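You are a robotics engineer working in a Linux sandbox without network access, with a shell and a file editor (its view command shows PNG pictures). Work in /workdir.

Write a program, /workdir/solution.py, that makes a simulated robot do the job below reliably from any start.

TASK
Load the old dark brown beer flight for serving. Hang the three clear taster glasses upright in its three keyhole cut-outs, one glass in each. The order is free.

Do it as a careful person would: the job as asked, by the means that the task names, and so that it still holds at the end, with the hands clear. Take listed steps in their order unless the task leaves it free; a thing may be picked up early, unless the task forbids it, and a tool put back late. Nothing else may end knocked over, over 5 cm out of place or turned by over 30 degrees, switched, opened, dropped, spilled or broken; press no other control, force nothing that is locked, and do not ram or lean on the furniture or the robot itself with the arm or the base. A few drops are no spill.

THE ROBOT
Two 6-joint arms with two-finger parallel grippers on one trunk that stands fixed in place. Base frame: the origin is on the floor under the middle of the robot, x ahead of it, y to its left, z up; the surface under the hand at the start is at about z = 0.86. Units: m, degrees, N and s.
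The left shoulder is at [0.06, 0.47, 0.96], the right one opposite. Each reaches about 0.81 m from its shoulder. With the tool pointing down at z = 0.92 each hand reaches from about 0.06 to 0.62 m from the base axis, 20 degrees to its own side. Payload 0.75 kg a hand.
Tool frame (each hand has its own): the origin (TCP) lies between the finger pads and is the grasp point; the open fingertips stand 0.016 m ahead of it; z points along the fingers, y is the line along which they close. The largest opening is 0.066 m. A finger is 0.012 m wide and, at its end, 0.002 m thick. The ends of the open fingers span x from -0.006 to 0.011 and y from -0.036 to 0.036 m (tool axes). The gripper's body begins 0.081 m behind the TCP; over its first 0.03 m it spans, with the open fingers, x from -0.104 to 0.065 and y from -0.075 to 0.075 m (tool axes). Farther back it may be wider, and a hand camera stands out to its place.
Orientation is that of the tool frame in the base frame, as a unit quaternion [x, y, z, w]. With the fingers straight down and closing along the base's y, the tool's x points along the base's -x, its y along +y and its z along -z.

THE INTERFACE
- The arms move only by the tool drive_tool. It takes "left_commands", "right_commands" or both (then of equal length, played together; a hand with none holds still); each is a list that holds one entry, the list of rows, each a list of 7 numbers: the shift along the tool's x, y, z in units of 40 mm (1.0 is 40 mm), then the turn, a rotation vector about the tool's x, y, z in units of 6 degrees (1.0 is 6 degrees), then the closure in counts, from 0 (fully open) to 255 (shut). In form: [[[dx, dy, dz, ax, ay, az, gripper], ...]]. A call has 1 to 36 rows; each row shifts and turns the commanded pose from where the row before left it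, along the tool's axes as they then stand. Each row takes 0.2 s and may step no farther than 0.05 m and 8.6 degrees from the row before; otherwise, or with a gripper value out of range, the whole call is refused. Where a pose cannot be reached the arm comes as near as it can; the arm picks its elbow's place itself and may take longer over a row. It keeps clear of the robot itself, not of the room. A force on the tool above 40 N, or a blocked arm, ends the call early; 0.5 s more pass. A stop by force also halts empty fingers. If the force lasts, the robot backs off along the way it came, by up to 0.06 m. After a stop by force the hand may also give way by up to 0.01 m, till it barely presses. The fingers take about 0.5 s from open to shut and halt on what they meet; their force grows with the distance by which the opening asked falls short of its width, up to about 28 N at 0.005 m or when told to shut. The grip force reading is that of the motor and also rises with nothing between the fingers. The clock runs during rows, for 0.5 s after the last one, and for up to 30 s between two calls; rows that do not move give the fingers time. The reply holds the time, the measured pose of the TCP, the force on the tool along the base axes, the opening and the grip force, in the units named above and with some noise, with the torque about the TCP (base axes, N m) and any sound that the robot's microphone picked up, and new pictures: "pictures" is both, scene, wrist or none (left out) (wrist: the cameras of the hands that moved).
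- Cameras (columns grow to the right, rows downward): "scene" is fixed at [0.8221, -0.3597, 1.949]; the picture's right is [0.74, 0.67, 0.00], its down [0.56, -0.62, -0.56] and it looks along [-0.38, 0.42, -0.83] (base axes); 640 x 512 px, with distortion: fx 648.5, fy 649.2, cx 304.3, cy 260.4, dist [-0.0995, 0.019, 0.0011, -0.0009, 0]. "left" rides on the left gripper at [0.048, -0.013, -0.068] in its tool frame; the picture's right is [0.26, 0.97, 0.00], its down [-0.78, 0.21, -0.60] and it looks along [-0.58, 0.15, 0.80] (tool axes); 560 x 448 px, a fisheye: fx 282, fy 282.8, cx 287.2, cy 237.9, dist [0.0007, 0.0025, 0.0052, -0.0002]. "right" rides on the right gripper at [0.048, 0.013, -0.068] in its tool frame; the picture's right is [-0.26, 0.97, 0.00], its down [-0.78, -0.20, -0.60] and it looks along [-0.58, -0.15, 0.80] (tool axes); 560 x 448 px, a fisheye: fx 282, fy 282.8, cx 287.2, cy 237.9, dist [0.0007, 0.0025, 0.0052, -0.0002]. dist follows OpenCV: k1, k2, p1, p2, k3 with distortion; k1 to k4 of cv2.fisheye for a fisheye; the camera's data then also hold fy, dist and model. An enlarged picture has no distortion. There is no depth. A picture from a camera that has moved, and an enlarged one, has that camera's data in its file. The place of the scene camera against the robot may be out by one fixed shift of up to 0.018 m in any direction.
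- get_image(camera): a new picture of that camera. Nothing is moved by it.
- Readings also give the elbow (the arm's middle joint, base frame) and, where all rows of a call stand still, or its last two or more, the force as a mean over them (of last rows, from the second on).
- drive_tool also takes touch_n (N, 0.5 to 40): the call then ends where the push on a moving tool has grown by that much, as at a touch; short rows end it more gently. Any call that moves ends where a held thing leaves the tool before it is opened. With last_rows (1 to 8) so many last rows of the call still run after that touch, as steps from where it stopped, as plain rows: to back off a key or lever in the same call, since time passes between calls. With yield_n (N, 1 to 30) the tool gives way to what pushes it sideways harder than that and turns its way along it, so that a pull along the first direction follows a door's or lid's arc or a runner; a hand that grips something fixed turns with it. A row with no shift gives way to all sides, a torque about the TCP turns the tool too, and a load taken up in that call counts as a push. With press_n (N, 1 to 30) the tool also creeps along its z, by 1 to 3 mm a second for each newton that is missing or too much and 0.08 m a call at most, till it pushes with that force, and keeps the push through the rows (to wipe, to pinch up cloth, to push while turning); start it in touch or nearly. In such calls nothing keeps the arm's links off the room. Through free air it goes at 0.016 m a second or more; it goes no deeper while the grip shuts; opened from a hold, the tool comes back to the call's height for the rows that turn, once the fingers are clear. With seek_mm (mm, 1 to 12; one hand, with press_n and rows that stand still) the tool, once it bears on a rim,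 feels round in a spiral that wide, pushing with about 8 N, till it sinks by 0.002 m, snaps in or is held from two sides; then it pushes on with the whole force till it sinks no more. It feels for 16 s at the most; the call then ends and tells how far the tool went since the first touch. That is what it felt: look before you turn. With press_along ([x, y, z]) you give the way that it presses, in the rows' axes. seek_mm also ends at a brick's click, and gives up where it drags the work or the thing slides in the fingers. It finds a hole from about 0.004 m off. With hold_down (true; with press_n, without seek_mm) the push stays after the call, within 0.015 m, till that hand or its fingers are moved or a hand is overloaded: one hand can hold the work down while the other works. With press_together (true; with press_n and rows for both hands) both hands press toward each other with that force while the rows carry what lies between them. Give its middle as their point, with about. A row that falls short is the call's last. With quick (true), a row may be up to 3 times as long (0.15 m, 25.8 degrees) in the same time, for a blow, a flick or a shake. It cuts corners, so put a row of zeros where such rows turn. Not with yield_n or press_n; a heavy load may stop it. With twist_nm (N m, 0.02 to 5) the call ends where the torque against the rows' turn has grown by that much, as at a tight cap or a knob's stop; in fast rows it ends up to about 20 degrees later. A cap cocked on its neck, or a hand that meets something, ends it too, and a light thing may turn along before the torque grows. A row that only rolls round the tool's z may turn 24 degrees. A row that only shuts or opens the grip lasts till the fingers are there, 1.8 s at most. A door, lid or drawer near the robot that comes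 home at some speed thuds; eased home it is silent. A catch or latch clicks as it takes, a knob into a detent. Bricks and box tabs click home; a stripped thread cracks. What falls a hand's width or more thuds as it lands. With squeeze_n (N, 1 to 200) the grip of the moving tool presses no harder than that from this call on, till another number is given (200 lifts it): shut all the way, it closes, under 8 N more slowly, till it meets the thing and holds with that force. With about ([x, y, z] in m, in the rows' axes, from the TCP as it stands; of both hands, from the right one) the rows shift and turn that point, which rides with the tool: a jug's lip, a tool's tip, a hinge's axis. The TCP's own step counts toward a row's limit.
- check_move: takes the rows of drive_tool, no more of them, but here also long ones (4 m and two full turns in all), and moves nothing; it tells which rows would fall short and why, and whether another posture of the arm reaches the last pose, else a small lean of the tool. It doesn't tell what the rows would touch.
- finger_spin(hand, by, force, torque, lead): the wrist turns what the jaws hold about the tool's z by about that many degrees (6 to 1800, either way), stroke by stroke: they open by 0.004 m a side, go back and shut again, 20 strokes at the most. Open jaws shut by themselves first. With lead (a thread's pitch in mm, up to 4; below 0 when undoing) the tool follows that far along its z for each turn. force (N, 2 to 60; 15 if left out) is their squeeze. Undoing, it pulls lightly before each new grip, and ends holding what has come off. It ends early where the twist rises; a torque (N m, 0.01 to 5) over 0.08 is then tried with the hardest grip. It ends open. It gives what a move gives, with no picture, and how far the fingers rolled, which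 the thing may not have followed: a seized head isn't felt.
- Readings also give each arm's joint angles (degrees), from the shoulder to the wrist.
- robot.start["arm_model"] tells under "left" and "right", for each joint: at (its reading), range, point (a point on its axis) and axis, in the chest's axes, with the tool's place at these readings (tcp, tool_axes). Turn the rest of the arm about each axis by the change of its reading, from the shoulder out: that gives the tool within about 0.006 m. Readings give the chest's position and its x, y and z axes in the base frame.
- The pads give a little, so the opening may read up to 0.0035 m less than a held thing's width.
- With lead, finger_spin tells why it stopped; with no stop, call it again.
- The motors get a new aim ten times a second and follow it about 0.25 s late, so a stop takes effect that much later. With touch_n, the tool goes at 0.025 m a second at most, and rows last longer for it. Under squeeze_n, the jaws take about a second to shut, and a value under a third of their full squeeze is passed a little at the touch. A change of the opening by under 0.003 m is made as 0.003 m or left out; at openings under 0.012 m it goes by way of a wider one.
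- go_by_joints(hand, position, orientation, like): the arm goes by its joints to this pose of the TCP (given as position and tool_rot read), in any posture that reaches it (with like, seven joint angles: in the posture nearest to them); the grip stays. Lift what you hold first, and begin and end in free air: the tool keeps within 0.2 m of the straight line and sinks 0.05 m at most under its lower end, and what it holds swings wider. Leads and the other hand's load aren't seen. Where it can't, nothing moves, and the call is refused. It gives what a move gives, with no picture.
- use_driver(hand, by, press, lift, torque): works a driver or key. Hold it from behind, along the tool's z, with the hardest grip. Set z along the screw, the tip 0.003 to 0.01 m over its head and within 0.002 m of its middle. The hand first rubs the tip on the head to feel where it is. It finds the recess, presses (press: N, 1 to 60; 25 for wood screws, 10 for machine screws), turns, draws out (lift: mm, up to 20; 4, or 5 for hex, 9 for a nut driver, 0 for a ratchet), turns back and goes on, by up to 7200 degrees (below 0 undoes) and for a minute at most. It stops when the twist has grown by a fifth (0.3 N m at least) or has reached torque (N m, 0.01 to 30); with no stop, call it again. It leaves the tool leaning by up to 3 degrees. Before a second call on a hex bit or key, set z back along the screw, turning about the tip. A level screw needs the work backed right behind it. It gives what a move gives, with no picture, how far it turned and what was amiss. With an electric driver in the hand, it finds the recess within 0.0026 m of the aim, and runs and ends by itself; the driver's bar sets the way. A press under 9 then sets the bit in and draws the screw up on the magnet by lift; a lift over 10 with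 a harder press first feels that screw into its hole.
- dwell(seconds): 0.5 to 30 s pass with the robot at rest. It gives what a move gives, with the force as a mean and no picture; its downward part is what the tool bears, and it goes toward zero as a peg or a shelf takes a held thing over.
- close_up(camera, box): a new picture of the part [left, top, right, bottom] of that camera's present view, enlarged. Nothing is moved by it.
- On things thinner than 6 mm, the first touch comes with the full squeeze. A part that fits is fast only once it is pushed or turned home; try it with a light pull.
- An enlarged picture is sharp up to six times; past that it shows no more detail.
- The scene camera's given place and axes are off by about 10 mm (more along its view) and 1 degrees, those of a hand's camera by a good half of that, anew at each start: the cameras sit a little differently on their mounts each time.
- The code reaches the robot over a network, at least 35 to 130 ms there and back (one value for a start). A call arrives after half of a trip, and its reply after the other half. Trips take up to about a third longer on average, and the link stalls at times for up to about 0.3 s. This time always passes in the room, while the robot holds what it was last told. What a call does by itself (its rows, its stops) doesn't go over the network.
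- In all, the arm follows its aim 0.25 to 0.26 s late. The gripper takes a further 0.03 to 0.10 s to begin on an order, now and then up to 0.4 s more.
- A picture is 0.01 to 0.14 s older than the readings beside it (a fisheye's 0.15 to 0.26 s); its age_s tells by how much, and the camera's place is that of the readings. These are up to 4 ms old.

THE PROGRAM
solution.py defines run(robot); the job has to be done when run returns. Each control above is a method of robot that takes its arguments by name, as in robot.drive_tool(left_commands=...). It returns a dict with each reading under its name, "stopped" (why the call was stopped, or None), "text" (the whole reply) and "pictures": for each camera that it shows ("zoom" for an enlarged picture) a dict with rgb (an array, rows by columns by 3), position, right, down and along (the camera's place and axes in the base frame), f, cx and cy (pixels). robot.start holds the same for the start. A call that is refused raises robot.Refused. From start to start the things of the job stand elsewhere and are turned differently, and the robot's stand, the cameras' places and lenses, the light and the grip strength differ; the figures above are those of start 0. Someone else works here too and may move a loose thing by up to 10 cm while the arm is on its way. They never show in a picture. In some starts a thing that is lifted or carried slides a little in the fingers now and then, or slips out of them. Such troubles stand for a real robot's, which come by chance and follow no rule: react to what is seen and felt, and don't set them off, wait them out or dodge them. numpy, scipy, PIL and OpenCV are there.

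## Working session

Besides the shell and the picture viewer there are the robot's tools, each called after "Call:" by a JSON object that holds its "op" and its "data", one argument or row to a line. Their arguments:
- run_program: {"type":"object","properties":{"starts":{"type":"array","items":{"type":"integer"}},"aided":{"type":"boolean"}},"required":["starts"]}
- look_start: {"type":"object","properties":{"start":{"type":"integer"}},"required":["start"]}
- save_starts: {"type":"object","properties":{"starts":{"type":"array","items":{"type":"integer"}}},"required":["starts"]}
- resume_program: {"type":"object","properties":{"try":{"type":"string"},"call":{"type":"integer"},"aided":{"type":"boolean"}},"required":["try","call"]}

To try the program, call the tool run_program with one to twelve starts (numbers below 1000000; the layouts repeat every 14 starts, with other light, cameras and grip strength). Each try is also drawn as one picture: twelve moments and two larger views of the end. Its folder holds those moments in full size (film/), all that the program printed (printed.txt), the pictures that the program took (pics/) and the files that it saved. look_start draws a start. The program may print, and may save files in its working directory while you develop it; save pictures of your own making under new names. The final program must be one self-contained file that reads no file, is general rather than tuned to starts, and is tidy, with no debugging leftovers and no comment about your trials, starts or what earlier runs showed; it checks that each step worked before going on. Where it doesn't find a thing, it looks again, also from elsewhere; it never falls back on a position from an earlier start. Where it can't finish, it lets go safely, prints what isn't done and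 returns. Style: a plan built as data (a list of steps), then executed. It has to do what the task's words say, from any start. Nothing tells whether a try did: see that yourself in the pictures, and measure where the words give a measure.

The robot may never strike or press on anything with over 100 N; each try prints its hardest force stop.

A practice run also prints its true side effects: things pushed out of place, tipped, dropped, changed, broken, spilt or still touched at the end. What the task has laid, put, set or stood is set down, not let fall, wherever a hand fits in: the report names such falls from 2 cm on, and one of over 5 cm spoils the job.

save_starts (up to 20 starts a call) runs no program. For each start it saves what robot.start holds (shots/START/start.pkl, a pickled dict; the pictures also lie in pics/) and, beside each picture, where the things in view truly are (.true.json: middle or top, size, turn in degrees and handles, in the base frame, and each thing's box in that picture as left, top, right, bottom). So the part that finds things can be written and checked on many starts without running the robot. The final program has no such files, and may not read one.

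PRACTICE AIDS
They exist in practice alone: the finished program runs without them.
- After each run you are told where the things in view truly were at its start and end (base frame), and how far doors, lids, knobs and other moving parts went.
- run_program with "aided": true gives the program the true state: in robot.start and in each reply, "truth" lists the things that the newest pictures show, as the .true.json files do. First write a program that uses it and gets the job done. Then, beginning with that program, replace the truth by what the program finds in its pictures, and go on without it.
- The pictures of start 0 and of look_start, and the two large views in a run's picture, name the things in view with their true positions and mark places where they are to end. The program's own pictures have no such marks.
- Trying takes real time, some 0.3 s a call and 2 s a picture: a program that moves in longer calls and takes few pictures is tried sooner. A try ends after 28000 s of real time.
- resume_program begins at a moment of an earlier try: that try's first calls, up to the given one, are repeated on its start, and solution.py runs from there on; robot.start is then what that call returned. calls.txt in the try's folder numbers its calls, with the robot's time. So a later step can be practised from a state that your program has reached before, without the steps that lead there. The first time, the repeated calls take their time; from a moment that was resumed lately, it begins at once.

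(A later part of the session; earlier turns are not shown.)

Call:
{"op": "run_program", "data": {
  "starts": [2003,2012,2013,2014,2015,2016,2017,2018,2019,2020,2021,2023]
}}

```text
start 2003: the program ran to its end; ended at 504 s after 223 calls; force stops 0; side effects: none; picture: runs/029_start2003/film.png
truly, at the start (base frame, m): taster glass middle [0.35, 0.194, 0.913], turned -177.0 degrees; old beer flight first keyhole top [0.552, 0.24, 0.906], turned -90.0 degrees; taster glass middle [0.414, -0.008, 0.913], turned 177.0 degrees; old beer flight second keyhole top [0.552, 0.15, 0.906], turned -90.0 degrees; taster glass middle [0.406, -0.144, 0.913], turned -101.0 degrees; grimy carriage bolt middle [0.527, 0.284, 0.917], turned -90.0 degrees; small-headed carriage bolt middle [0.525, 0.017, 0.917], turned -90.0 degrees; old beer flight middle [0.583, 0.15, 0.959], turned -90.0 degrees; grimy carriage bolt middle [0.643, 0.283, 0.917], turned -90.0 degrees; top tool drawer middle [0.402, 0.119, 0.713], slid to 0.0 (shut 0.0, open 0.36); grimy carriage bolt middle [0.641, 0.025, 0.917], turned -90.0 degrees; oak flight board middle [0.58, -0.35, 0.975], turned -90.0 degrees; first toolbox latch middle [0.756, 0.212, 0.958], turned to -0.0 degrees (shut 0.0, open 80.0); assembly cradle middle [0.58, -0.35, 0.912], turned -90.0 degrees
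truly, at the end (base frame, m): taster glass middle [0.551, 0.238, 0.964], turned -66.0 degrees; old beer flight first keyhole top [0.553, 0.238, 0.906], turned -89.0 degrees; taster glass middle [0.553, 0.148, 0.963], turned -163.0 degrees; old beer flight second keyhole top [0.554, 0.148, 0.906], turned -89.0 degrees; taster glass middle [0.554, 0.058, 0.962], turned 162.0 degrees; old beer flight third keyhole top [0.554, 0.058, 0.906], turned -89.0 degrees; work light button middle [0.46, 0.468, 1.153], slid to -0.0 (shut 0.0, open 0.002)
truly, parts that move: top tool drawer slides from 0 (shut) to 360 (open) mm: 0 at the start, 0 to 0 on the way, 0 at the end; first toolbox latch turns from 0 (shut) to 80 (open) degrees: -0 at the start, -0 to -0 on the way, -0 at the end; top supply drawer slides from 0 (shut) to 360 (open) mm: 0 at the start, 0 to 0 on the way, 0 at the end; work light button slides from 0 (shut) to 2 (open) mm: -0 at the start, -0 to -0 on the way, -0 at the end; second toolbox latch turns from 0 (shut) to 80 (open) degrees: -0 at the start, -0 to -0 on the way, -0 at the end; toolbox handle turns from 0 (shut) to 90 (open) degrees: -0 at the start, -0 to -0 on the way, -0 at the end; toolbox lid turns from 0 (shut) to 100 (open) degrees: -0 at the start, -0 to -0 on the way, -0 at the end
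Looking again, because the glass is not where it was.
Done: a glass hangs in each of the three keyholes.

start 2012: the program ran to its end; ended at 457 s after 217 calls; force stops 0; side effects: none; picture: runs/029_start2012/film.png
truly, at the start (base frame, m): taster glass middle [0.353, 0.19, 0.913], turned 137.0 degrees; old beer flight first keyhole top [0.552, 0.19, 0.906], turned -90.0 degrees; taster glass middle [0.42, -0.011, 0.913], turned -17.0 degrees; old beer flight second keyhole top [0.552, 0.1, 0.906], turned -90.0 degrees; taster glass middle [0.491, -0.174, 0.913], turned -162.0 degrees; old beer flight third keyhole top [0.551, 0.01, 0.906], turned -90.0 degrees; grimy carriage bolt middle [0.527, 0.235, 0.917], turned -90.0 degrees; small-headed carriage bolt middle [0.525, -0.033, 0.917], turned -90.0 degrees; old beer flight middle [0.583, 0.1, 0.959], turned -90.0 degrees; grimy carriage bolt middle [0.643, 0.233, 0.917], turned -90.0 degrees; grimy carriage bolt middle [0.641, -0.025, 0.917], turned -90.0 degrees
truly, at the end (base frame, m): taster glass middle [0.552, 0.19, 0.961], turned 5.0 degrees; old beer flight first keyhole top [0.552, 0.19, 0.906], turned -90.0 degrees; taster glass middle [0.551, 0.1, 0.96], turned 154.0 degrees; old beer flight second keyhole top [0.551, 0.1, 0.906], turned -90.0 degrees; taster glass middle [0.551, 0.01, 0.961], turned -124.0 degrees; old beer flight third keyhole top [0.551, 0.01, 0.906], turned -90.0 degrees
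truly, parts that move: top tool drawer slides from 0 (shut) to 360 (open) mm: 0 at the start, 0 to 0 on the way, 0 at the end; first toolbox latch turns from 0 (shut) to 80 (open) degrees: -0 at the start, -0 to -0 on the way, -0 at the end; second toolbox latch turns from 0 (shut) to 80 (open) degrees: -0 at the start, -0 to -0 on the way, -0 at the end; toolbox handle turns from 0 (shut) to 90 (open) degrees: -0 at the start, -0 to -0 on the way, -0 at the end; toolbox lid turns from 0 (shut) to 100 (open) degrees: -0 at the start, -0 to -0 on the way, -0 at the end; work light button slides from 0 (shut) to 2 (open) mm: -0 at the start, -0 to -0 on the way, -0 at the end
Done: a glass hangs in each of the three keyholes.

start 2013: the program ran to its end; ended at 753 s after 345 calls; force stops 1, the hardest at 40 N; side effects: none; picture: runs/029_start2013/film.png
truly, at the start (base frame, m): taster glass middle [0.536, 0.385, 0.913], turned 97.0 degrees; old beer flight first keyhole top [0.602, 0.24, 0.906], turned -90.0 degrees; taster glass middle [0.354, 0.069, 0.913], turned 129.0 degrees; old beer flight second keyhole top [0.602, 0.15, 0.906], turned -90.0 degrees; taster glass middle [0.588, -0.054, 0.913], turned -102.0 degrees; old beer flight third keyhole top [0.601, 0.06, 0.906], turned -90.0 degrees; small-headed carriage bolt middle [0.575, 0.017, 0.917], turned -90.0 degrees; grimy carriage bolt middle [0.577, 0.284, 0.917], turned -90.0 degrees; old beer flight middle [0.633, 0.15, 0.959], turned -90.0 degrees; grimy carriage bolt middle [0.691, 0.025, 0.917], turned -90.0 degrees
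truly, at the end (base frame, m): taster glass middle [0.599, 0.241, 0.964], turned 15.0 degrees; old beer flight first keyhole top [0.601, 0.24, 0.906], turned -90.0 degrees; taster glass middle [0.601, 0.15, 0.961], turned 81.0 degrees; old beer flight second keyhole top [0.601, 0.15, 0.906], turned -90.0 degrees; taster glass middle [0.6, 0.06, 0.961], turned 151.0 degrees; old beer flight third keyhole top [0.601, 0.06, 0.906], turned -90.0 degrees
truly, parts that move: top supply drawer slides from 0 (shut) to 360 (open) mm: 0 at the start, 0 to 0 on the way, 0 at the end; top tool drawer slides from 0 (shut) to 360 (open) mm: 0 at the start, 0 to 0 on the way, 0 at the end; work light button slides from 0 (shut) to 2 (open) mm: -0 at the start, -0 to -0 on the way, -0 at the end; second toolbox latch turns from 0 (shut) to 80 (open) degrees: -0 at the start, -0 to -0 on the way, -0 at the end; first toolbox latch turns from 0 (shut) to 80 (open) degrees: -0 at the start, -0 to -0 on the way, -0 at the end; toolbox handle turns from 0 (shut) to 90 (open) degrees: -0 at the start, -0 to -0 on the way, -0 at the end; toolbox lid turns from 0 (shut) to 100 (open) degrees: -0 at the start, -0 to -0 on the way, -0 at the end; computer power button slides from 0 (shut) to 2 (open) mm: -0 at the start, -0 to -0 on the way, -0 at the end
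Looking again, because the glass is not where it was.
Looking again, because the right arm was stopped: stopped in row 4 (right hand): the force on the tool passed its limit at 40 N (the readings are from after the stop); the commanded pose is now the measured one.
Done: a glass hangs in each of the three keyholes.

start 2014: the program ran to its end; ended at 521 s after 250 calls; force stops 0; side effects: none; picture: runs/029_start2014/film.png
truly, at the start (base frame, m): taster glass middle [0.441, 0.289, 0.913], turned -132.0 degrees; old beer flight first keyhole top [0.552, 0.14, 0.906], turned -90.0 degrees; taster glass middle [0.305, 0.064, 0.913], turned -28.0 degrees; taster glass middle [0.344, -0.17, 0.913], turned -167.0 degrees; old beer flight third keyhole top [0.551, -0.04, 0.906], turned -90.0 degrees; small-headed carriage bolt middle [0.525, -0.083, 0.917], turned -90.0 degrees; grimy carriage bolt middle [0.527, 0.185, 0.917], turned -90.0 degrees; old beer flight middle [0.583, 0.05, 0.959], turned -90.0 degrees; grimy carriage bolt middle [0.641, -0.075, 0.917], turned -90.0 degrees; top tool drawer middle [0.402, 0.019, 0.713], slid to 0.0 (shut 0.0, open 0.36); grimy carriage bolt middle [0.643, 0.183, 0.917], turned -90.0 degrees
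truly, at the end (base frame, m): taster glass middle [0.551, 0.141, 0.959], turned 0.0 degrees; old beer flight first keyhole top [0.552, 0.141, 0.906], turned -90.0 degrees; taster glass middle [0.551, 0.051, 0.961], turned -175.0 degrees; old beer flight second keyhole top [0.551, 0.051, 0.906], turned -90.0 degrees; taster glass middle [0.55, -0.039, 0.96], turned 179.0 degrees; old beer flight third keyhole top [0.55, -0.039, 0.906], turned -90.0 degrees
truly, parts that move: top tool drawer slides from 0 (shut) to 360 (open) mm: 0 at the start, 0 to 0 on the way, 0 at the end; first toolbox latch turns from 0 (shut) to 80 (open) degrees: -0 at the start, -0 to -0 on the way, -0 at the end; work light button slides from 0 (shut) to 2 (open) mm: -0 at the start, -0 to -0 on the way, -0 at the end; computer power button slides from 0 (shut) to 2 (open) mm: -0 at the start, -0 to -0 on the way, -0 at the end; second toolbox latch turns from 0 (shut) to 80 (open) degrees: -0 at the start, -0 to -0 on the way, -0 at the end; toolbox handle turns from 0 (shut) to 90 (open) degrees: -0 at the start, -0 to -0 on the way, -0 at the end
Looking again, because the glass is not where it was.
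Done: a glass hangs in each of the three keyholes.

start 2015: the program ran to its end; ended at 635 s after 309 calls; force stops 0; side effects: none; picture: runs/029_start2015/film.png
truly, at the start (base frame, m): taster glass middle [0.325, 0.212, 0.913], turned 118.0 degrees; old beer flight first keyhole top [0.602, 0.19, 0.906], turned -90.0 degrees; taster glass middle [0.333, -0.087, 0.913], turned 167.0 degrees; old beer flight second keyhole top [0.602, 0.1, 0.906], turned -90.0 degrees; taster glass middle [0.505, -0.168, 0.913], turned 109.0 degrees; old beer flight third keyhole top [0.601, 0.01, 0.906], turned -90.0 degrees; small-headed carriage bolt middle [0.575, -0.033, 0.917], turned -90.0 degrees; grimy carriage bolt middle [0.577, 0.235, 0.917], turned -90.0 degrees; old beer flight middle [0.633, 0.1, 0.959], turned -90.0 degrees; top tool drawer middle [0.452, 0.069, 0.713], slid to 0.0 (shut 0.0, open 0.36); grimy carriage bolt middle [0.691, -0.025, 0.917], turned -90.0 degrees
truly, at the end (base frame, m): taster glass middle [0.603, 0.192, 0.96], turned -155.0 degrees; old beer flight first keyhole top [0.604, 0.192, 0.906], turned -89.0 degrees; taster glass middle [0.604, 0.101, 0.963], turned 137.0 degrees; old beer flight second keyhole top [0.604, 0.101, 0.906], turned -89.0 degrees; taster glass middle [0.604, 0.012, 0.963], turned 93.0 degrees; old beer flight third keyhole top [0.604, 0.012, 0.906], turned -89.0 degrees
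truly, parts that move: top tool drawer slides from 0 (shut) to 360 (open) mm: 0 at the start, 0 to 0 on the way, 0 at the end; top supply drawer slides from 0 (shut) to 360 (open) mm: 0 at the start, 0 to 0 on the way, 0 at the end; first toolbox latch turns from 0 (shut) to 80 (open) degrees: -0 at the start, -0 to -0 on the way, -0 at the end; second toolbox latch turns from 0 (shut) to 80 (open) degrees: -0 at the start, -0 to -0 on the way, -0 at the end; toolbox handle turns from 0 (shut) to 90 (open) degrees: -0 at the start, -0 to -0 on the way, -0 at the end; toolbox lid turns from 0 (shut) to 100 (open) degrees: -0 at the start, -0 to -0 on the way, -0 at the end; work light button slides from 0 (shut) to 2 (open) mm: -0 at the start, -0 to -0 on the way, -0 at the end
Looking again, because the glass is not where it was.
Looking again, because the glass has slid in the fingers.
Done: a glass hangs in each of the three keyholes.

start 2016: the program ran to its end; ended at 482 s after 233 calls; force stops 0; side effects: none; picture: runs/029_start2016/film.png
truly, at the start (base frame, m): taster glass middle [0.443, 0.336, 0.913], turned 38.0 degrees; old beer flight first keyhole top [0.602, 0.19, 0.906], turned -90.0 degrees; taster glass middle [0.394, 0.067, 0.913], turned 132.0 degrees; old beer flight second keyhole top [0.602, 0.1, 0.906], turned -90.0 degrees; taster glass middle [0.457, -0.13, 0.913], turned -159.0 degrees; old beer flight third keyhole top [0.601, 0.01, 0.906], turned -90.0 degrees; grimy carriage bolt middle [0.577, 0.234, 0.917], turned -90.0 degrees; small-headed carriage bolt middle [0.575, -0.033, 0.917], turned -90.0 degrees; old beer flight middle [0.633, 0.1, 0.959], turned -90.0 degrees; top tool drawer middle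 [0.452, 0.069, 0.713], slid to 0.0 (shut 0.0, open 0.36); grimy carriage bolt middle [0.693, 0.233, 0.917], turned -90.0 degrees
truly, at the end (base frame, m): taster glass middle [0.601, 0.191, 0.963], turned 35.0 degrees; old beer flight first keyhole top [0.602, 0.191, 0.906], turned -90.0 degrees; taster glass middle [0.6, 0.1, 0.96], turned -130.0 degrees; old beer flight second keyhole top [0.601, 0.1, 0.906], turned -90.0 degrees; taster glass middle [0.599, 0.01, 0.961], turned 157.0 degrees; old beer flight third keyhole top [0.6, 0.01, 0.906], turned -90.0 degrees
truly, parts that move: top tool drawer slides from 0 (shut) to 360 (open) mm: 0 at the start, 0 to 0 on the way, 0 at the end; top supply drawer slides from 0 (shut) to 360 (open) mm: 0 at the start, 0 to 0 on the way, 0 at the end; first toolbox latch turns from 0 (shut) to 80 (open) degrees: -0 at the start, -0 to -0 on the way, -0 at the end; middle tool drawer slides from 0 (shut) to 360 (open) mm: 0 at the start, 0 to 0 on the way, 0 at the end; second toolbox latch turns from 0 (shut) to 80 (open) degrees: -0 at the start, -0 to -0 on the way, -0 at the end; toolbox handle turns from 0 (shut) to 90 (open) degrees: -0 at the start, -0 to -0 on the way, -0 at the end; toolbox lid turns from 0 (shut) to 100 (open) degrees: -0 at the start, -0 to -0 on the way, -0 at the end; work light button slides from 0 (shut) to 2 (open) mm: -0 at the start, -0 to -0 on the way, -0 at the end
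Done: a glass hangs in each of the three keyholes.

start 2017: the program ran to its end; ended at 448 s after 211 calls; force stops 0; side effects: none; picture: runs/029_start2017/film.png
truly, at the start (base frame, m): taster glass middle [0.35, 0.194, 0.913], turned -177.0 degrees; old beer flight first keyhole top [0.552, 0.24, 0.906], turned -90.0 degrees; taster glass middle [0.414, -0.008, 0.913], turned 177.0 degrees; old beer flight second keyhole top [0.552, 0.15, 0.906], turned -90.0 degrees; taster glass middle [0.406, -0.144, 0.913], turned -101.0 degrees; old beer flight third keyhole top [0.551, 0.06, 0.906], turned -90.0 degrees; grimy carriage bolt middle [0.527, 0.284, 0.917], turned -90.0 degrees; old beer flight middle [0.583, 0.15, 0.959], turned -90.0 degrees; small-headed carriage bolt middle [0.525, 0.017, 0.917], turned -90.0 degrees; grimy carriage bolt middle [0.643, 0.283, 0.917], turned -90.0 degrees; top tool drawer middle [0.402, 0.119, 0.713], slid to 0.0 (shut 0.0, open 0.36); grimy carriage bolt middle [0.641, 0.025, 0.917], turned -90.0 degrees; oak flight board middle [0.58, -0.35, 0.975], turned -90.0 degrees; first toolbox latch middle [0.756, 0.212, 0.958], turned to -0.0 degrees (shut 0.0, open 80.0); assembly cradle middle [0.58, -0.35, 0.912], turned -90.0 degrees
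truly, at the end (base frame, m): taster glass middle [0.551, 0.24, 0.963], turned -65.0 degrees; old beer flight first keyhole top [0.552, 0.24, 0.906], turned -90.0 degrees; taster glass middle [0.551, 0.15, 0.964], turned -163.0 degrees; old beer flight second keyhole top [0.552, 0.15, 0.906], turned -90.0 degrees; taster glass middle [0.551, 0.06, 0.963], turned -163.0 degrees; old beer flight third keyhole top [0.551, 0.06, 0.906], turned -90.0 degrees
truly, parts that move: top tool drawer slides from 0 (shut) to 360 (open) mm: 0 at the start, 0 to 0 on the way, 0 at the end; first toolbox latch turns from 0 (shut) to 80 (open) degrees: -0 at the start, -0 to -0 on the way, -0 at the end; top supply drawer slides from 0 (shut) to 360 (open) mm: 0 at the start, 0 to 0 on the way, 0 at the end; work light button slides from 0 (shut) to 2 (open) mm: -0 at the start, -0 to -0 on the way, -0 at the end; second toolbox latch turns from 0 (shut) to 80 (open) degrees: -0 at the start, -0 to -0 on the way, -0 at the end; toolbox handle turns from 0 (shut) to 90 (open) degrees: -0 at the start, -0 to -0 on the way, -0 at the end; toolbox lid turns from 0 (shut) to 100 (open) degrees: -0 at the start, -0 to -0 on the way, -0 at the end
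Done: a glass hangs in each of the three keyholes.

start 2018: the program ran to its end; ended at 565 s after 272 calls; force stops 0; side effects: none; picture: runs/029_start2018/film.png
truly, at the start (base frame, m): taster glass middle [0.418, 0.3, 0.913], turned 177.0 degrees; old beer flight first keyhole top [0.552, 0.14, 0.906], turned -90.0 degrees; taster glass middle [0.284, 0.005, 0.913], turned 82.0 degrees; old beer flight second keyhole top [0.552, 0.05, 0.906], turned -90.0 degrees; taster glass middle [0.403, -0.218, 0.913], turned -111.0 degrees; old beer flight third keyhole top [0.551, -0.04, 0.906], turned -90.0 degrees; small-headed carriage bolt middle [0.525, -0.083, 0.917], turned -90.0 degrees; work light button middle [0.46, 0.368, 1.153], slid to -0.0 (shut 0.0, open 0.002); grimy carriage bolt middle [0.527, 0.185, 0.917], turned -90.0 degrees; old beer flight middle [0.583, 0.05, 0.959], turned -90.0 degrees; grimy carriage bolt middle [0.641, -0.075, 0.917], turned -90.0 degrees; grimy carriage bolt middle [0.643, 0.183, 0.917], turned -90.0 degrees; top tool drawer middle [0.402, 0.019, 0.713], slid to 0.0 (shut 0.0, open 0.36)
truly, at the end (base frame, m): taster glass middle [0.551, 0.139, 0.963], turned 169.0 degrees; old beer flight first keyhole top [0.552, 0.139, 0.906], turned -90.0 degrees; taster glass middle [0.552, 0.049, 0.963], turned 111.0 degrees; old beer flight second keyhole top [0.552, 0.049, 0.906], turned -90.0 degrees; taster glass middle [0.551, -0.041, 0.963], turned -113.0 degrees; old beer flight third keyhole top [0.551, -0.041, 0.906], turned -90.0 degrees
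truly, parts that move: work light button slides from 0 (shut) to 2 (open) mm: -0 at the start, -0 to -0 on the way, -0 at the end; top tool drawer slides from 0 (shut) to 360 (open) mm: 0 at the start, 0 to 0 on the way, 0 at the end; top supply drawer slides from 0 (shut) to 360 (open) mm: 0 at the start, 0 to 0 on the way, 0 at the end; second toolbox latch turns from 0 (shut) to 80 (open) degrees: -0 at the start, -0 to -0 on the way, -0 at the end; first toolbox latch turns from 0 (shut) to 80 (open) degrees: -0 at the start, -0 to -0 on the way, -0 at the end; toolbox handle turns from 0 (shut) to 90 (open) degrees: -0 at the start, -0 to -0 on the way, -0 at the end; toolbox lid turns from 0 (shut) to 100 (open) degrees: -0 at the start, -0 to -0 on the way, -0 at the end; computer power button slides from 0 (shut) to 2 (open) mm: -0 at the start, -0 to -0 on the way, -0 at the end
Looking again, because the glass has slid in the fingers.
Done: a glass hangs in each of the three keyholes.

start 2019: the program ran to its end; ended at 563 s after 269 calls; force stops 0; side effects: none; picture: runs/029_start2019/film.png
truly, at the start (base frame, m): taster glass middle [0.447, 0.275, 0.913], turned -80.0 degrees; old beer flight first keyhole top [0.602, 0.19, 0.906], turned -90.0 degrees; taster glass middle [0.346, -0.038, 0.913], turned -55.0 degrees; old beer flight second keyhole top [0.602, 0.1, 0.906], turned -90.0 degrees; taster glass middle [0.424, -0.195, 0.913], turned -130.0 degrees; old beer flight third keyhole top [0.601, 0.01, 0.906], turned -90.0 degrees; small-headed carriage bolt middle [0.575, -0.033, 0.917], turned -90.0 degrees; grimy carriage bolt middle [0.577, 0.234, 0.917], turned -90.0 degrees; old beer flight middle [0.633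, 0.1, 0.959], turned -90.0 degrees; top tool drawer middle [0.452, 0.069, 0.713], slid to 0.0 (shut 0.0, open 0.36); grimy carriage bolt middle [0.691, -0.025, 0.917], turned -90.0 degrees
truly, at the end (base frame, m): taster glass middle [0.601, 0.19, 0.96], turned -79.0 degrees; old beer flight first keyhole top [0.602, 0.19, 0.906], turned -90.0 degrees; taster glass middle [0.601, 0.099, 0.96], turned -27.0 degrees; old beer flight second keyhole top [0.601, 0.099, 0.906], turned -90.0 degrees; taster glass middle [0.6, 0.01, 0.961], turned -131.0 degrees; old beer flight third keyhole top [0.601, 0.01, 0.906], turned -90.0 degrees
truly, parts that move: top tool drawer slides from 0 (shut) to 360 (open) mm: 0 at the start, 0 to 0 on the way, 0 at the end; top supply drawer slides from 0 (shut) to 360 (open) mm: 0 at the start, 0 to 0 on the way, 0 at the end; work light button slides from 0 (shut) to 2 (open) mm: -0 at the start, -0 to -0 on the way, -0 at the end; first toolbox latch turns from 0 (shut) to 80 (open) degrees: -0 at the start, -0 to -0 on the way, -0 at the end; second toolbox latch turns from 0 (shut) to 80 (open) degrees: -0 at the start, -0 to -0 on the way, -0 at the end; toolbox handle turns from 0 (shut) to 90 (open) degrees: -0 at the start, -0 to -0 on the way, -0 at the end; toolbox lid turns from 0 (shut) to 100 (open) degrees: -0 at the start, -0 to -0 on the way, -0 at the end
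Looking again, because the glass is not where it was.
Looking again, because the glass is not where it was.
Done: a glass hangs in each of the three keyholes.

start 2020: the program ran to its end; ended at 562 s after 262 calls; force stops 0; side effects: none; picture: runs/029_start2020/film.png
truly, at the start (base frame, m): taster glass middle [0.482, 0.034, 0.913], turned -177.0 degrees; old beer flight first keyhole top [0.652, 0.14, 0.906], turned -90.0 degrees; taster glass middle [0.424, -0.151, 0.913], turned -141.0 degrees; old beer flight second keyhole top [0.652, 0.05, 0.906], turned -90.0 degrees; taster glass middle [0.673, -0.205, 0.913], turned -58.0 degrees; old beer flight third keyhole top [0.651, -0.04, 0.906], turned -90.0 degrees; work light button middle [0.56, 0.368, 1.153], slid to -0.0 (shut 0.0, open 0.002); small-headed carriage bolt middle [0.625, -0.083, 0.917], turned -90.0 degrees; grimy carriage bolt middle [0.627, 0.184, 0.917], turned -90.0 degrees
truly, at the end (base frame, m): taster glass middle [0.65, 0.14, 0.963], turned -118.0 degrees; old beer flight first keyhole top [0.652, 0.14, 0.906], turned -89.0 degrees; taster glass middle [0.652, 0.049, 0.961], turned -124.0 degrees; old beer flight second keyhole top [0.653, 0.049, 0.906], turned -89.0 degrees; taster glass middle [0.654, -0.04, 0.962], turned -45.0 degrees; old beer flight third keyhole top [0.653, -0.04, 0.906], turned -89.0 degrees
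truly, parts that move: work light button slides from 0 (shut) to 2 (open) mm: -0 at the start, -0 to -0 on the way, -0 at the end; top tool drawer slides from 0 (shut) to 360 (open) mm: 0 at the start, 0 to 0 on the way, 0 at the end; first toolbox latch turns from 0 (shut) to 80 (open) degrees: -0 at the start, -0 to -0 on the way, -0 at the end; second toolbox latch turns from 0 (shut) to 80 (open) degrees: -0 at the start, -0 to -0 on the way, -0 at the end; middle tool drawer slides from 0 (shut) to 360 (open) mm: 0 at the start, 0 to 0 on the way, 0 at the end; toolbox handle turns from 0 (shut) to 90 (open) degrees: -0 at the start, -0 to -0 on the way, -0 at the end; toolbox lid turns from 0 (shut) to 100 (open) degrees: -0 at the start, -0 to -0 on the way, -0 at the end
Looking again, because the glass is not where it was.
Done: a glass hangs in each of the three keyholes.

start 2021: the program ran to its end; ended at 1127 s after 391 calls; force stops 1, the hardest at 40 N; side effects: glass tipped; picture: runs/029_start2021/film.png
truly, at the start (base frame, m): taster glass middle [0.508, 0.336, 0.913], turned -26.0 degrees; taster glass middle [0.415, 0.034, 0.913], turned 57.0 degrees; taster glass middle [0.416, -0.205, 0.913], turned 69.0 degrees; old beer flight third keyhole top [0.601, 0.01, 0.906], turned -90.0 degrees; small-headed carriage bolt middle [0.575, -0.033, 0.917], turned -90.0 degrees; work light button middle [0.51, 0.418, 1.153], slid to -0.0 (shut 0.0, open 0.002); old beer flight middle [0.633, 0.1, 0.959], turned -90.0 degrees; top tool drawer middle [0.452, 0.069, 0.713], slid to 0.0 (shut 0.0, open 0.36)
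truly, at the end (base frame, m): taster glass middle [0.601, 0.19, 0.96], turned 103.0 degrees; old beer flight first keyhole top [0.602, 0.19, 0.906], turned -90.0 degrees; taster glass middle [0.601, 0.1, 0.96], turned 80.0 degrees; old beer flight second keyhole top [0.601, 0.1, 0.906], turned -90.0 degrees; taster glass middle [0.639, 0.294, 0.887], turned -103.0 degrees; old beer flight third keyhole top [0.601, 0.01, 0.906], turned -90.0 degrees
truly, parts that move: work light button slides from 0 (shut) to 2 (open) mm: -0 at the start, -0 to -0 on the way, -0 at the end; top tool drawer slides from 0 (shut) to 360 (open) mm: 0 at the start, 0 to 0 on the way, 0 at the end; top supply drawer slides from 0 (shut) to 360 (open) mm: 0 at the start, 0 to 0 on the way, 0 at the end; computer power button slides from 0 (shut) to 2 (open) mm: -0 at the start, -0 to -0 on the way, -0 at the end; first toolbox latch turns from 0 (shut) to 80 (open) degrees: -0 at the start, -0 to -0 on the way, -0 at the end; second toolbox latch turns from 0 (shut) to 80 (open) degrees: -0 at the start, -0 to -0 on the way, -0 at the end; toolbox handle turns from 0 (shut) to 90 (open) degrees: -0 at the start, -0 to -0 on the way, -0 at the end; toolbox lid turns from 0 (shut) to 100 (open) degrees: -0 at the start, -0 to -0 on the way, -0 at the end
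Looking again, because the glass is not where it was.
Looking again, because the glass is not where it was.
Looking again, because the left arm was stopped: stopped in row 5 (left hand): the force on the tool passed its limit at 40 N (the readings are from after the stop); the commanded pose is now the measured one.
Looking again, because the glass is not where it was.
Looking again, because no glass was found that an arm can bring to a free keyhole.
Looking again, because no glass was found that an arm can bring to a free keyhole.
Looking again, because the glass is not where it was.
Looking again, because no glass was found that an arm can bring to a free keyhole.
Looking again, because no glass was found that an arm can bring to a free keyhole.
Looking again, because no glass was found that an arm can bring to a free keyhole.
Not done: 1 of the three keyholes got no glass.

start 2023: the program ran to its end; ended at 493 s after 226 calls; force stops 0; side effects: none; picture: runs/029_start2023/film.png
truly, at the start (base frame, m): taster glass middle [0.44, 0.32, 0.913], turned 103.0 degrees; old beer flight first keyhole top [0.602, 0.19, 0.906], turned -90.0 degrees; taster glass middle [0.405, -0.122, 0.913], turned -68.0 degrees; old beer flight second keyhole top [0.602, 0.1, 0.906], turned -90.0 degrees; taster glass middle [0.526, -0.172, 0.913], turned -44.0 degrees; old beer flight third keyhole top [0.601, 0.01, 0.906], turned -90.0 degrees; small-headed carriage bolt middle [0.575, -0.033, 0.917], turned -90.0 degrees; grimy carriage bolt middle [0.577, 0.234, 0.917], turned -90.0 degrees; old beer flight middle [0.633, 0.1, 0.959], turned -90.0 degrees; top tool drawer middle [0.452, 0.069, 0.713], slid to 0.0 (shut 0.0, open 0.36); grimy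 carriage bolt middle [0.691, -0.025, 0.917], turned -90.0 degrees
truly, at the end (base frame, m): taster glass middle [0.604, 0.193, 0.959], turned 102.0 degrees; old beer flight first keyhole top [0.604, 0.193, 0.906], turned -89.0 degrees; taster glass middle [0.605, 0.103, 0.963], turned -39.0 degrees; old beer flight second keyhole top [0.605, 0.103, 0.906], turned -89.0 degrees; taster glass middle [0.605, 0.013, 0.962], turned -43.0 degrees; old beer flight third keyhole top [0.605, 0.013, 0.906], turned -89.0 degrees
truly, parts that move: top tool drawer slides from 0 (shut) to 360 (open) mm: 0 at the start, 0 to 0 on the way, 0 at the end; top supply drawer slides from 0 (shut) to 360 (open) mm: 0 at the start, 0 to 0 on the way, 0 at the end; second toolbox latch turns from 0 (shut) to 80 (open) degrees: -0 at the start, -0 to -0 on the way, -0 at the end; first toolbox latch turns from 0 (shut) to 80 (open) degrees: -0 at the start, -0 to -0 on the way, -0 at the end; toolbox handle turns from 0 (shut) to 90 (open) degrees: -0 at the start, -0 to -0 on the way, -0 at the end; toolbox lid turns from 0 (shut) to 100 (open) degrees: -0 at the start, -0 to -0 on the way, -0 at the end; work light button slides from 0 (shut) to 2 (open) mm: -0 at the start, -0 to -0 on the way, -0 at the end
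Done: a glass hangs in each of the three keyholes.
```

```bash
cd /workdir; ls runs/029_start2021/pics | grep png | sed -n 1,75p | tr '\n' ' '; echo; sed -n 18,75p runs/029_start2021/calls.txt | tr '\n' ';'; cat dev/montage.py
```

```text
000_left.png 000_right.png 000_scene.png 007_scene.png 011_left.png 012_left.png 019_right.png 020_right.png 024_scene.png 025_zoom.png 027_zoom.png 028_zoom.png 032_left.png 037_left.png 043_scene.png 044_zoom.png 046_zoom.png 047_zoom.png 051_left.png 055_scene.png 056_zoom.png 058_zoom.png 059_zoom.png 063_left.png 065_left.png 073_left.png 076_left.png 079_left.png 086_scene.png 087_zoom.png 089_zoom.png 090_zoom.png 093_left.png 096_left.png 101_scene.png 102_zoom.png 103_zoom.png 104_zoom.png 108_left.png 110_left.png 112_left.png 114_left.png 116_left.png 121_left.png 123_left.png 125_left.png 127_left.png 129_left.png 131_left.png 134_left.png 136_left.png 137_scene.png 139_left.png 141_left.png 147_left.png 150_left.png 153_left.png 155_left.png 157_left.png 162_left.png 166_scene.png 167_zoom.png 168_zoom.png 172_left.png 174_left.png 176_left.png 178_left.png 181_left.png 184_left.png 186_left.png 192_left.png 194_left.png 196_left.png 198_left.png 201_left.png 
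18 60.6 s get_image;19 73.3 s close_up;20 73.8 s close_up;21 74.3 s close_up;22 81.1 s drive_tool;23 85.5 s drive_tool;24 85.5 s get_image;25 89.4 s drive_tool;26 90.6 s drive_tool;27 91.6 s drive_tool;28 91.7 s get_image;29 96.1 s drive_tool;30 100.5 s drive_tool;31 107.3 s drive_tool;32 107.4 s get_image;33 119.2 s close_up;34 119.6 s close_up;35 120.0 s close_up;36 126.5 s drive_tool;37 130.7 s drive_tool;38 131.0 s get_image;39 135.7 s drive_tool;40 142.3 s drive_tool;41 142.4 s get_image;42 155.4 s close_up;43 155.9 s close_up;44 156.4 s close_up;45 163.5 s drive_tool;46 167.7 s drive_tool;47 167.8 s get_image;48 171.8 s drive_tool;49 171.8 s get_image;50 175.3 s drive_tool;51 176.6 s drive_tool;52 177.8 s drive_tool;53 179.0 s drive_tool;54 180.3 s drive_tool;55 181.5 s drive_tool;56 181.5 s get_image;57 183.7 s drive_tool;58 185.1 s drive_tool;59 185.2 s get_image;60 188.4 s drive_tool;61 188.4 s get_image;62 190.4 s drive_tool;63 191.2 s go_by_joints;64 198.2 s drive_tool;65 202.4 s drive_tool;66 209.2 s drive_tool;67 209.3 s get_image;68 221.4 s close_up;69 222.0 s close_up;70 222.4 s close_up;71 231.2 s drive_tool;72 232.9 s drive_tool;73 233.0 s get_image;74 235.4 s drive_tool;75 235.5 s get_image;import sys
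from PIL import Image, ImageDraw
def montage(files, out, cols=3, scale=1.0, labels=None):
    ims=[Image.open(f).convert('RGB') if isinstance(f,str) else Image.fromarray(f) for f in files]
    w=max(i.width for i in ims); h=max(i.height for i in ims)
    rows=(len(ims)+cols-1)//cols
    W=Image.new('RGB',(w*cols,h*rows))
    for j,im in enumerate(ims):
        if labels is not None:
            ImageDraw.Draw(im).text((4,4),str(labels[j]),fill=(255,255,0))
        W.paste(im,((j%cols)*w,(j//cols)*h))
    if scale!=1: W=W.resize((int(W.width*scale),int(W.height*scale)),Image.LANCZOS)
    W.save(out)
if __name__=='__main__':
    fs=sys.argv[4:]
    montage(fs,sys.argv[1],int(sys.argv[2]),float(sys.argv[3]),[f.split('/')[-1] for f in fs])
```

View /workdir/runs/029_start2021/film.png

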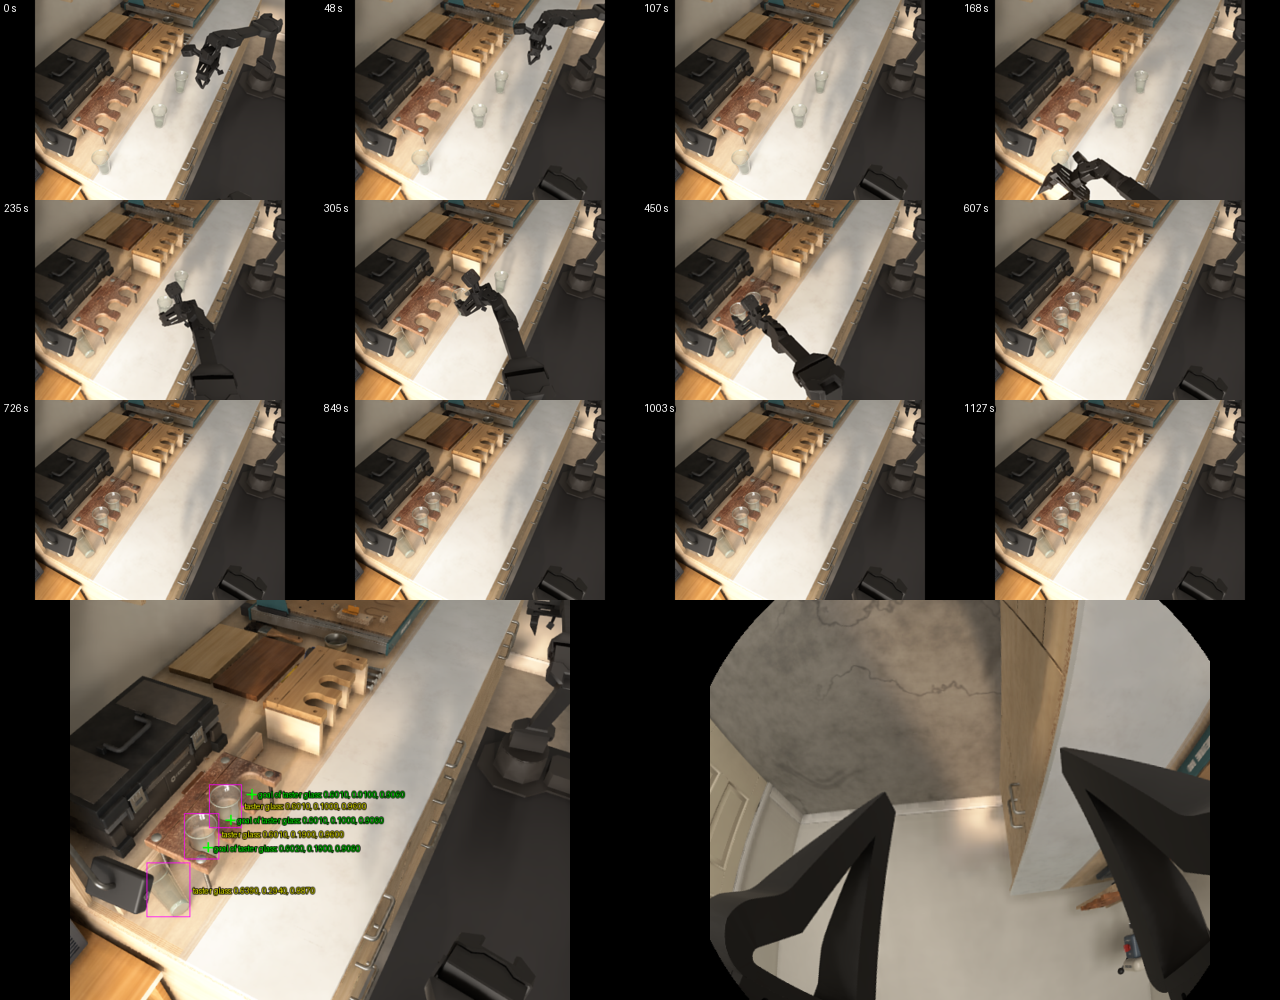

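```bash
cd /workdir && md5sum solution.py dev/main.py dev/main_v11.py && wc -l solution.py && ls runs/029_start2021 runs/029_start2021/pics && cat runs/029_start2021/printed.txt
```

```text
d5a080cb17cf316ece21817700dbcd0c  solution.py
d5a080cb17cf316ece21817700dbcd0c  dev/main.py
d5a080cb17cf316ece21817700dbcd0c  dev/main_v11.py
1114 solution.py
runs/029_start2021:
calls.txt
film
film.png
pics
printed.txt
solution.py

runs/029_start2021/pics:
000_left.json
000_left.png
000_right.json
000_right.png
000_scene.json
000_scene.png
007_scene.json
007_scene.png
011_left.json
011_left.png
012_left.json
012_left.png
019_right.json
019_right.png
020_right.json
020_right.png
024_scene.json
024_scene.png
025_zoom.json
025_zoom.png
027_zoom.json
027_zoom.png
028_zoom.json
028_zoom.png
032_left.json
032_left.png
037_left.json
037_left.png
043_scene.json
043_scene.png
044_zoom.json
044_zoom.png
046_zoom.json
046_zoom.png
047_zoom.json
047_zoom.png
051_left.json
051_left.png
055_scene.json
055_scene.png
056_zoom.json
056_zoom.png
058_zoom.json
058_zoom.png
059_zoom.json
059_zoom.png
063_left.json
063_left.png
065_left.json
065_left.png
073_left.json
073_left.png
076_left.json
076_left.png
079_left.json
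079_left.png
086_scene.json
086_scene.png
087_zoom.json
087_zoom.png
089_zoom.json
089_zoom.png
090_zoom.json
090_zoom.png
093_left.json
093_left.png
096_left.json
096_left.png
101_scene.json
101_scene.png
102_zoom.json
102_zoom.png
103_zoom.json
103_zoom.png
104_zoom.json
104_zoom.png
108_left.json
108_left.png
110_left.json
110_left.png
112_left.json
112_left.png
114_left.json
114_left.png
116_left.json
116_left.png
121_left.json
121_left.png
123_left.json
123_left.png
125_left.json
125_left.png
127_left.json
127_left.png
129_left.json
129_left.png
131_left.json
131_left.png
134_left.json
134_left.png
136_left.json
136_left.png
137_scene.json
137_scene.png
139_left.json
139_left.png
141_left.json
141_left.png
147_left.json
147_left.png
150_left.json
150_left.png
153_left.json
153_left.png
155_left.json
155_left.png
157_left.json
157_left.png
162_left.json
162_left.png
166_scene.json
166_scene.png
167_zoom.json
167_zoom.png
168_zoom.json
168_zoom.png
172_left.json
172_left.png
174_left.json
174_left.png
176_left.json
176_left.png
178_left.json
178_left.png
181_left.json
181_left.png
184_left.json
184_left.png
186_left.json
186_left.png
192_left.json
192_left.png
194_left.json
194_left.png
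196_left.json
196_left.png
198_left.json
198_left.png
201_left.json
201_left.png
203_left.json
203_left.png
204_scene.json
204_scene.png
206_left.json
206_left.png
208_left.json
208_left.png
212_left.json
212_left.png
214_left.json
214_left.png
221_left.json
221_left.png
223_left.json
223_left.png
225_left.json
225_left.png
233_left.json
233_left.png
238_scene.json
238_scene.png
239_zoom.json
239_zoom.png
240_zoom.json
240_zoom.png
241_zoom.json
241_zoom.png
242_zoom.json
242_zoom.png
243_zoom.json
243_zoom.png
244_zoom.json
244_zoom.png
245_zoom.json
245_zoom.png
246_zoom.json
246_zoom.png
247_zoom.json
247_zoom.png
248_zoom.json
248_zoom.png
249_zoom.json
249_zoom.png
250_zoom.json
250_zoom.png
251_zoom.json
251_zoom.png
252_zoom.json
252_zoom.png
253_zoom.json
253_zoom.png
257_left.json
257_left.png
262_left.json
262_left.png
268_right.json
268_right.png
274_right.json
274_right.png
277_scene.json
277_scene.png
278_zoom.json
278_zoom.png
279_zoom.json
279_zoom.png
280_zoom.json
280_zoom.png
281_zoom.json
281_zoom.png
282_zoom.json
282_zoom.png
283_zoom.json
283_zoom.png
284_zoom.json
284_zoom.png
285_zoom.json
285_zoom.png
286_zoom.json
286_zoom.png
287_zoom.json
287_zoom.png
288_zoom.json
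288_zoom.png
289_zoom.json
289_zoom.png
290_zoom.json
290_zoom.png
291_zoom.json
291_zoom.png
294_left.json
294_left.png
300_left.json
300_left.png
306_right.json
306_right.png
311_right.json
311_right.png
315_scene.json
315_scene.png
316_zoom.json
316_zoom.png
317_zoom.json
317_zoom.png
318_zoom.json
318_zoom.png
319_zoom.json
319_zoom.png
320_zoom.json
320_zoom.png
321_zoom.json
321_zoom.png
322_zoom.json
322_zoom.png
323_zoom.json
323_zoom.png
324_zoom.json
324_zoom.png
325_zoom.json
325_zoom.png
326_zoom.json
326_zoom.png
327_zoom.json
327_zoom.png
328_zoom.json
328_zoom.png
329_zoom.json
329_zoom.png
330_zoom.json
330_zoom.png
333_left.json
333_left.png
339_left.json
339_left.png
344_right.json
344_right.png
350_right.json
350_right.png
353_scene.json
353_scene.png
354_zoom.json
354_zoom.png
357_left.json
357_left.png
360_scene.json
360_scene.png
361_zoom.json
361_zoom.png
362_zoom.json
362_zoom.png
363_zoom.json
363_zoom.png
364_zoom.json
364_zoom.png
365_zoom.json
365_zoom.png
366_zoom.json
366_zoom.png
367_zoom.json
367_zoom.png
368_zoom.json
368_zoom.png
369_zoom.json
369_zoom.png
370_zoom.json
370_zoom.png
371_zoom.json
371_zoom.png
372_zoom.json
372_zoom.png
373_zoom.json
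373_zoom.png
374_zoom.json
374_zoom.png
375_zoom.json
375_zoom.png
378_left.json
378_left.png
384_left.json
384_left.png
389_right.json
389_right.png
395_right.json
395_right.png
398_scene.json
398_scene.png
399_zoom.json
399_zoom.png
400_scene.json
400_scene.png
401_zoom.json
401_zoom.png
402_zoom.json
402_zoom.png
403_zoom.json
403_zoom.png
404_zoom.json
404_zoom.png
405_zoom.json
405_zoom.png
406_zoom.json
406_zoom.png
407_zoom.json
407_zoom.png
408_zoom.json
408_zoom.png
409_zoom.json
409_zoom.png
410_zoom.json
410_zoom.png
411_zoom.json
411_zoom.png
412_zoom.json
412_zoom.png
413_zoom.json
413_zoom.png
414_zoom.json
414_zoom.png
417_left.json
417_left.png
421_left.json
421_left.png
427_right.json
427_right.png
432_right.json
432_right.png
Looking again, because the glass is not where it was.
Looking again, because the glass is not where it was.
Looking again, because the left arm was stopped: stopped in row 5 (left hand): the force on the tool passed its limit at 40 N (the readings are from after the stop); the commanded pose is now the measured one.
Looking again, because the glass is not where it was.
Looking again, because no glass was found that an arm can bring to a free keyhole.
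Looking again, because no glass was found that an arm can bring to a free keyhole.
Looking again, because the glass is not where it was.
Looking again, because no glass was found that an arm can bring to a free keyhole.
Looking again, because no glass was found that an arm can bring to a free keyhole.
Looking again, because no glass was found that an arm can bring to a free keyhole.
Not done: 1 of the three keyholes got no glass.
```

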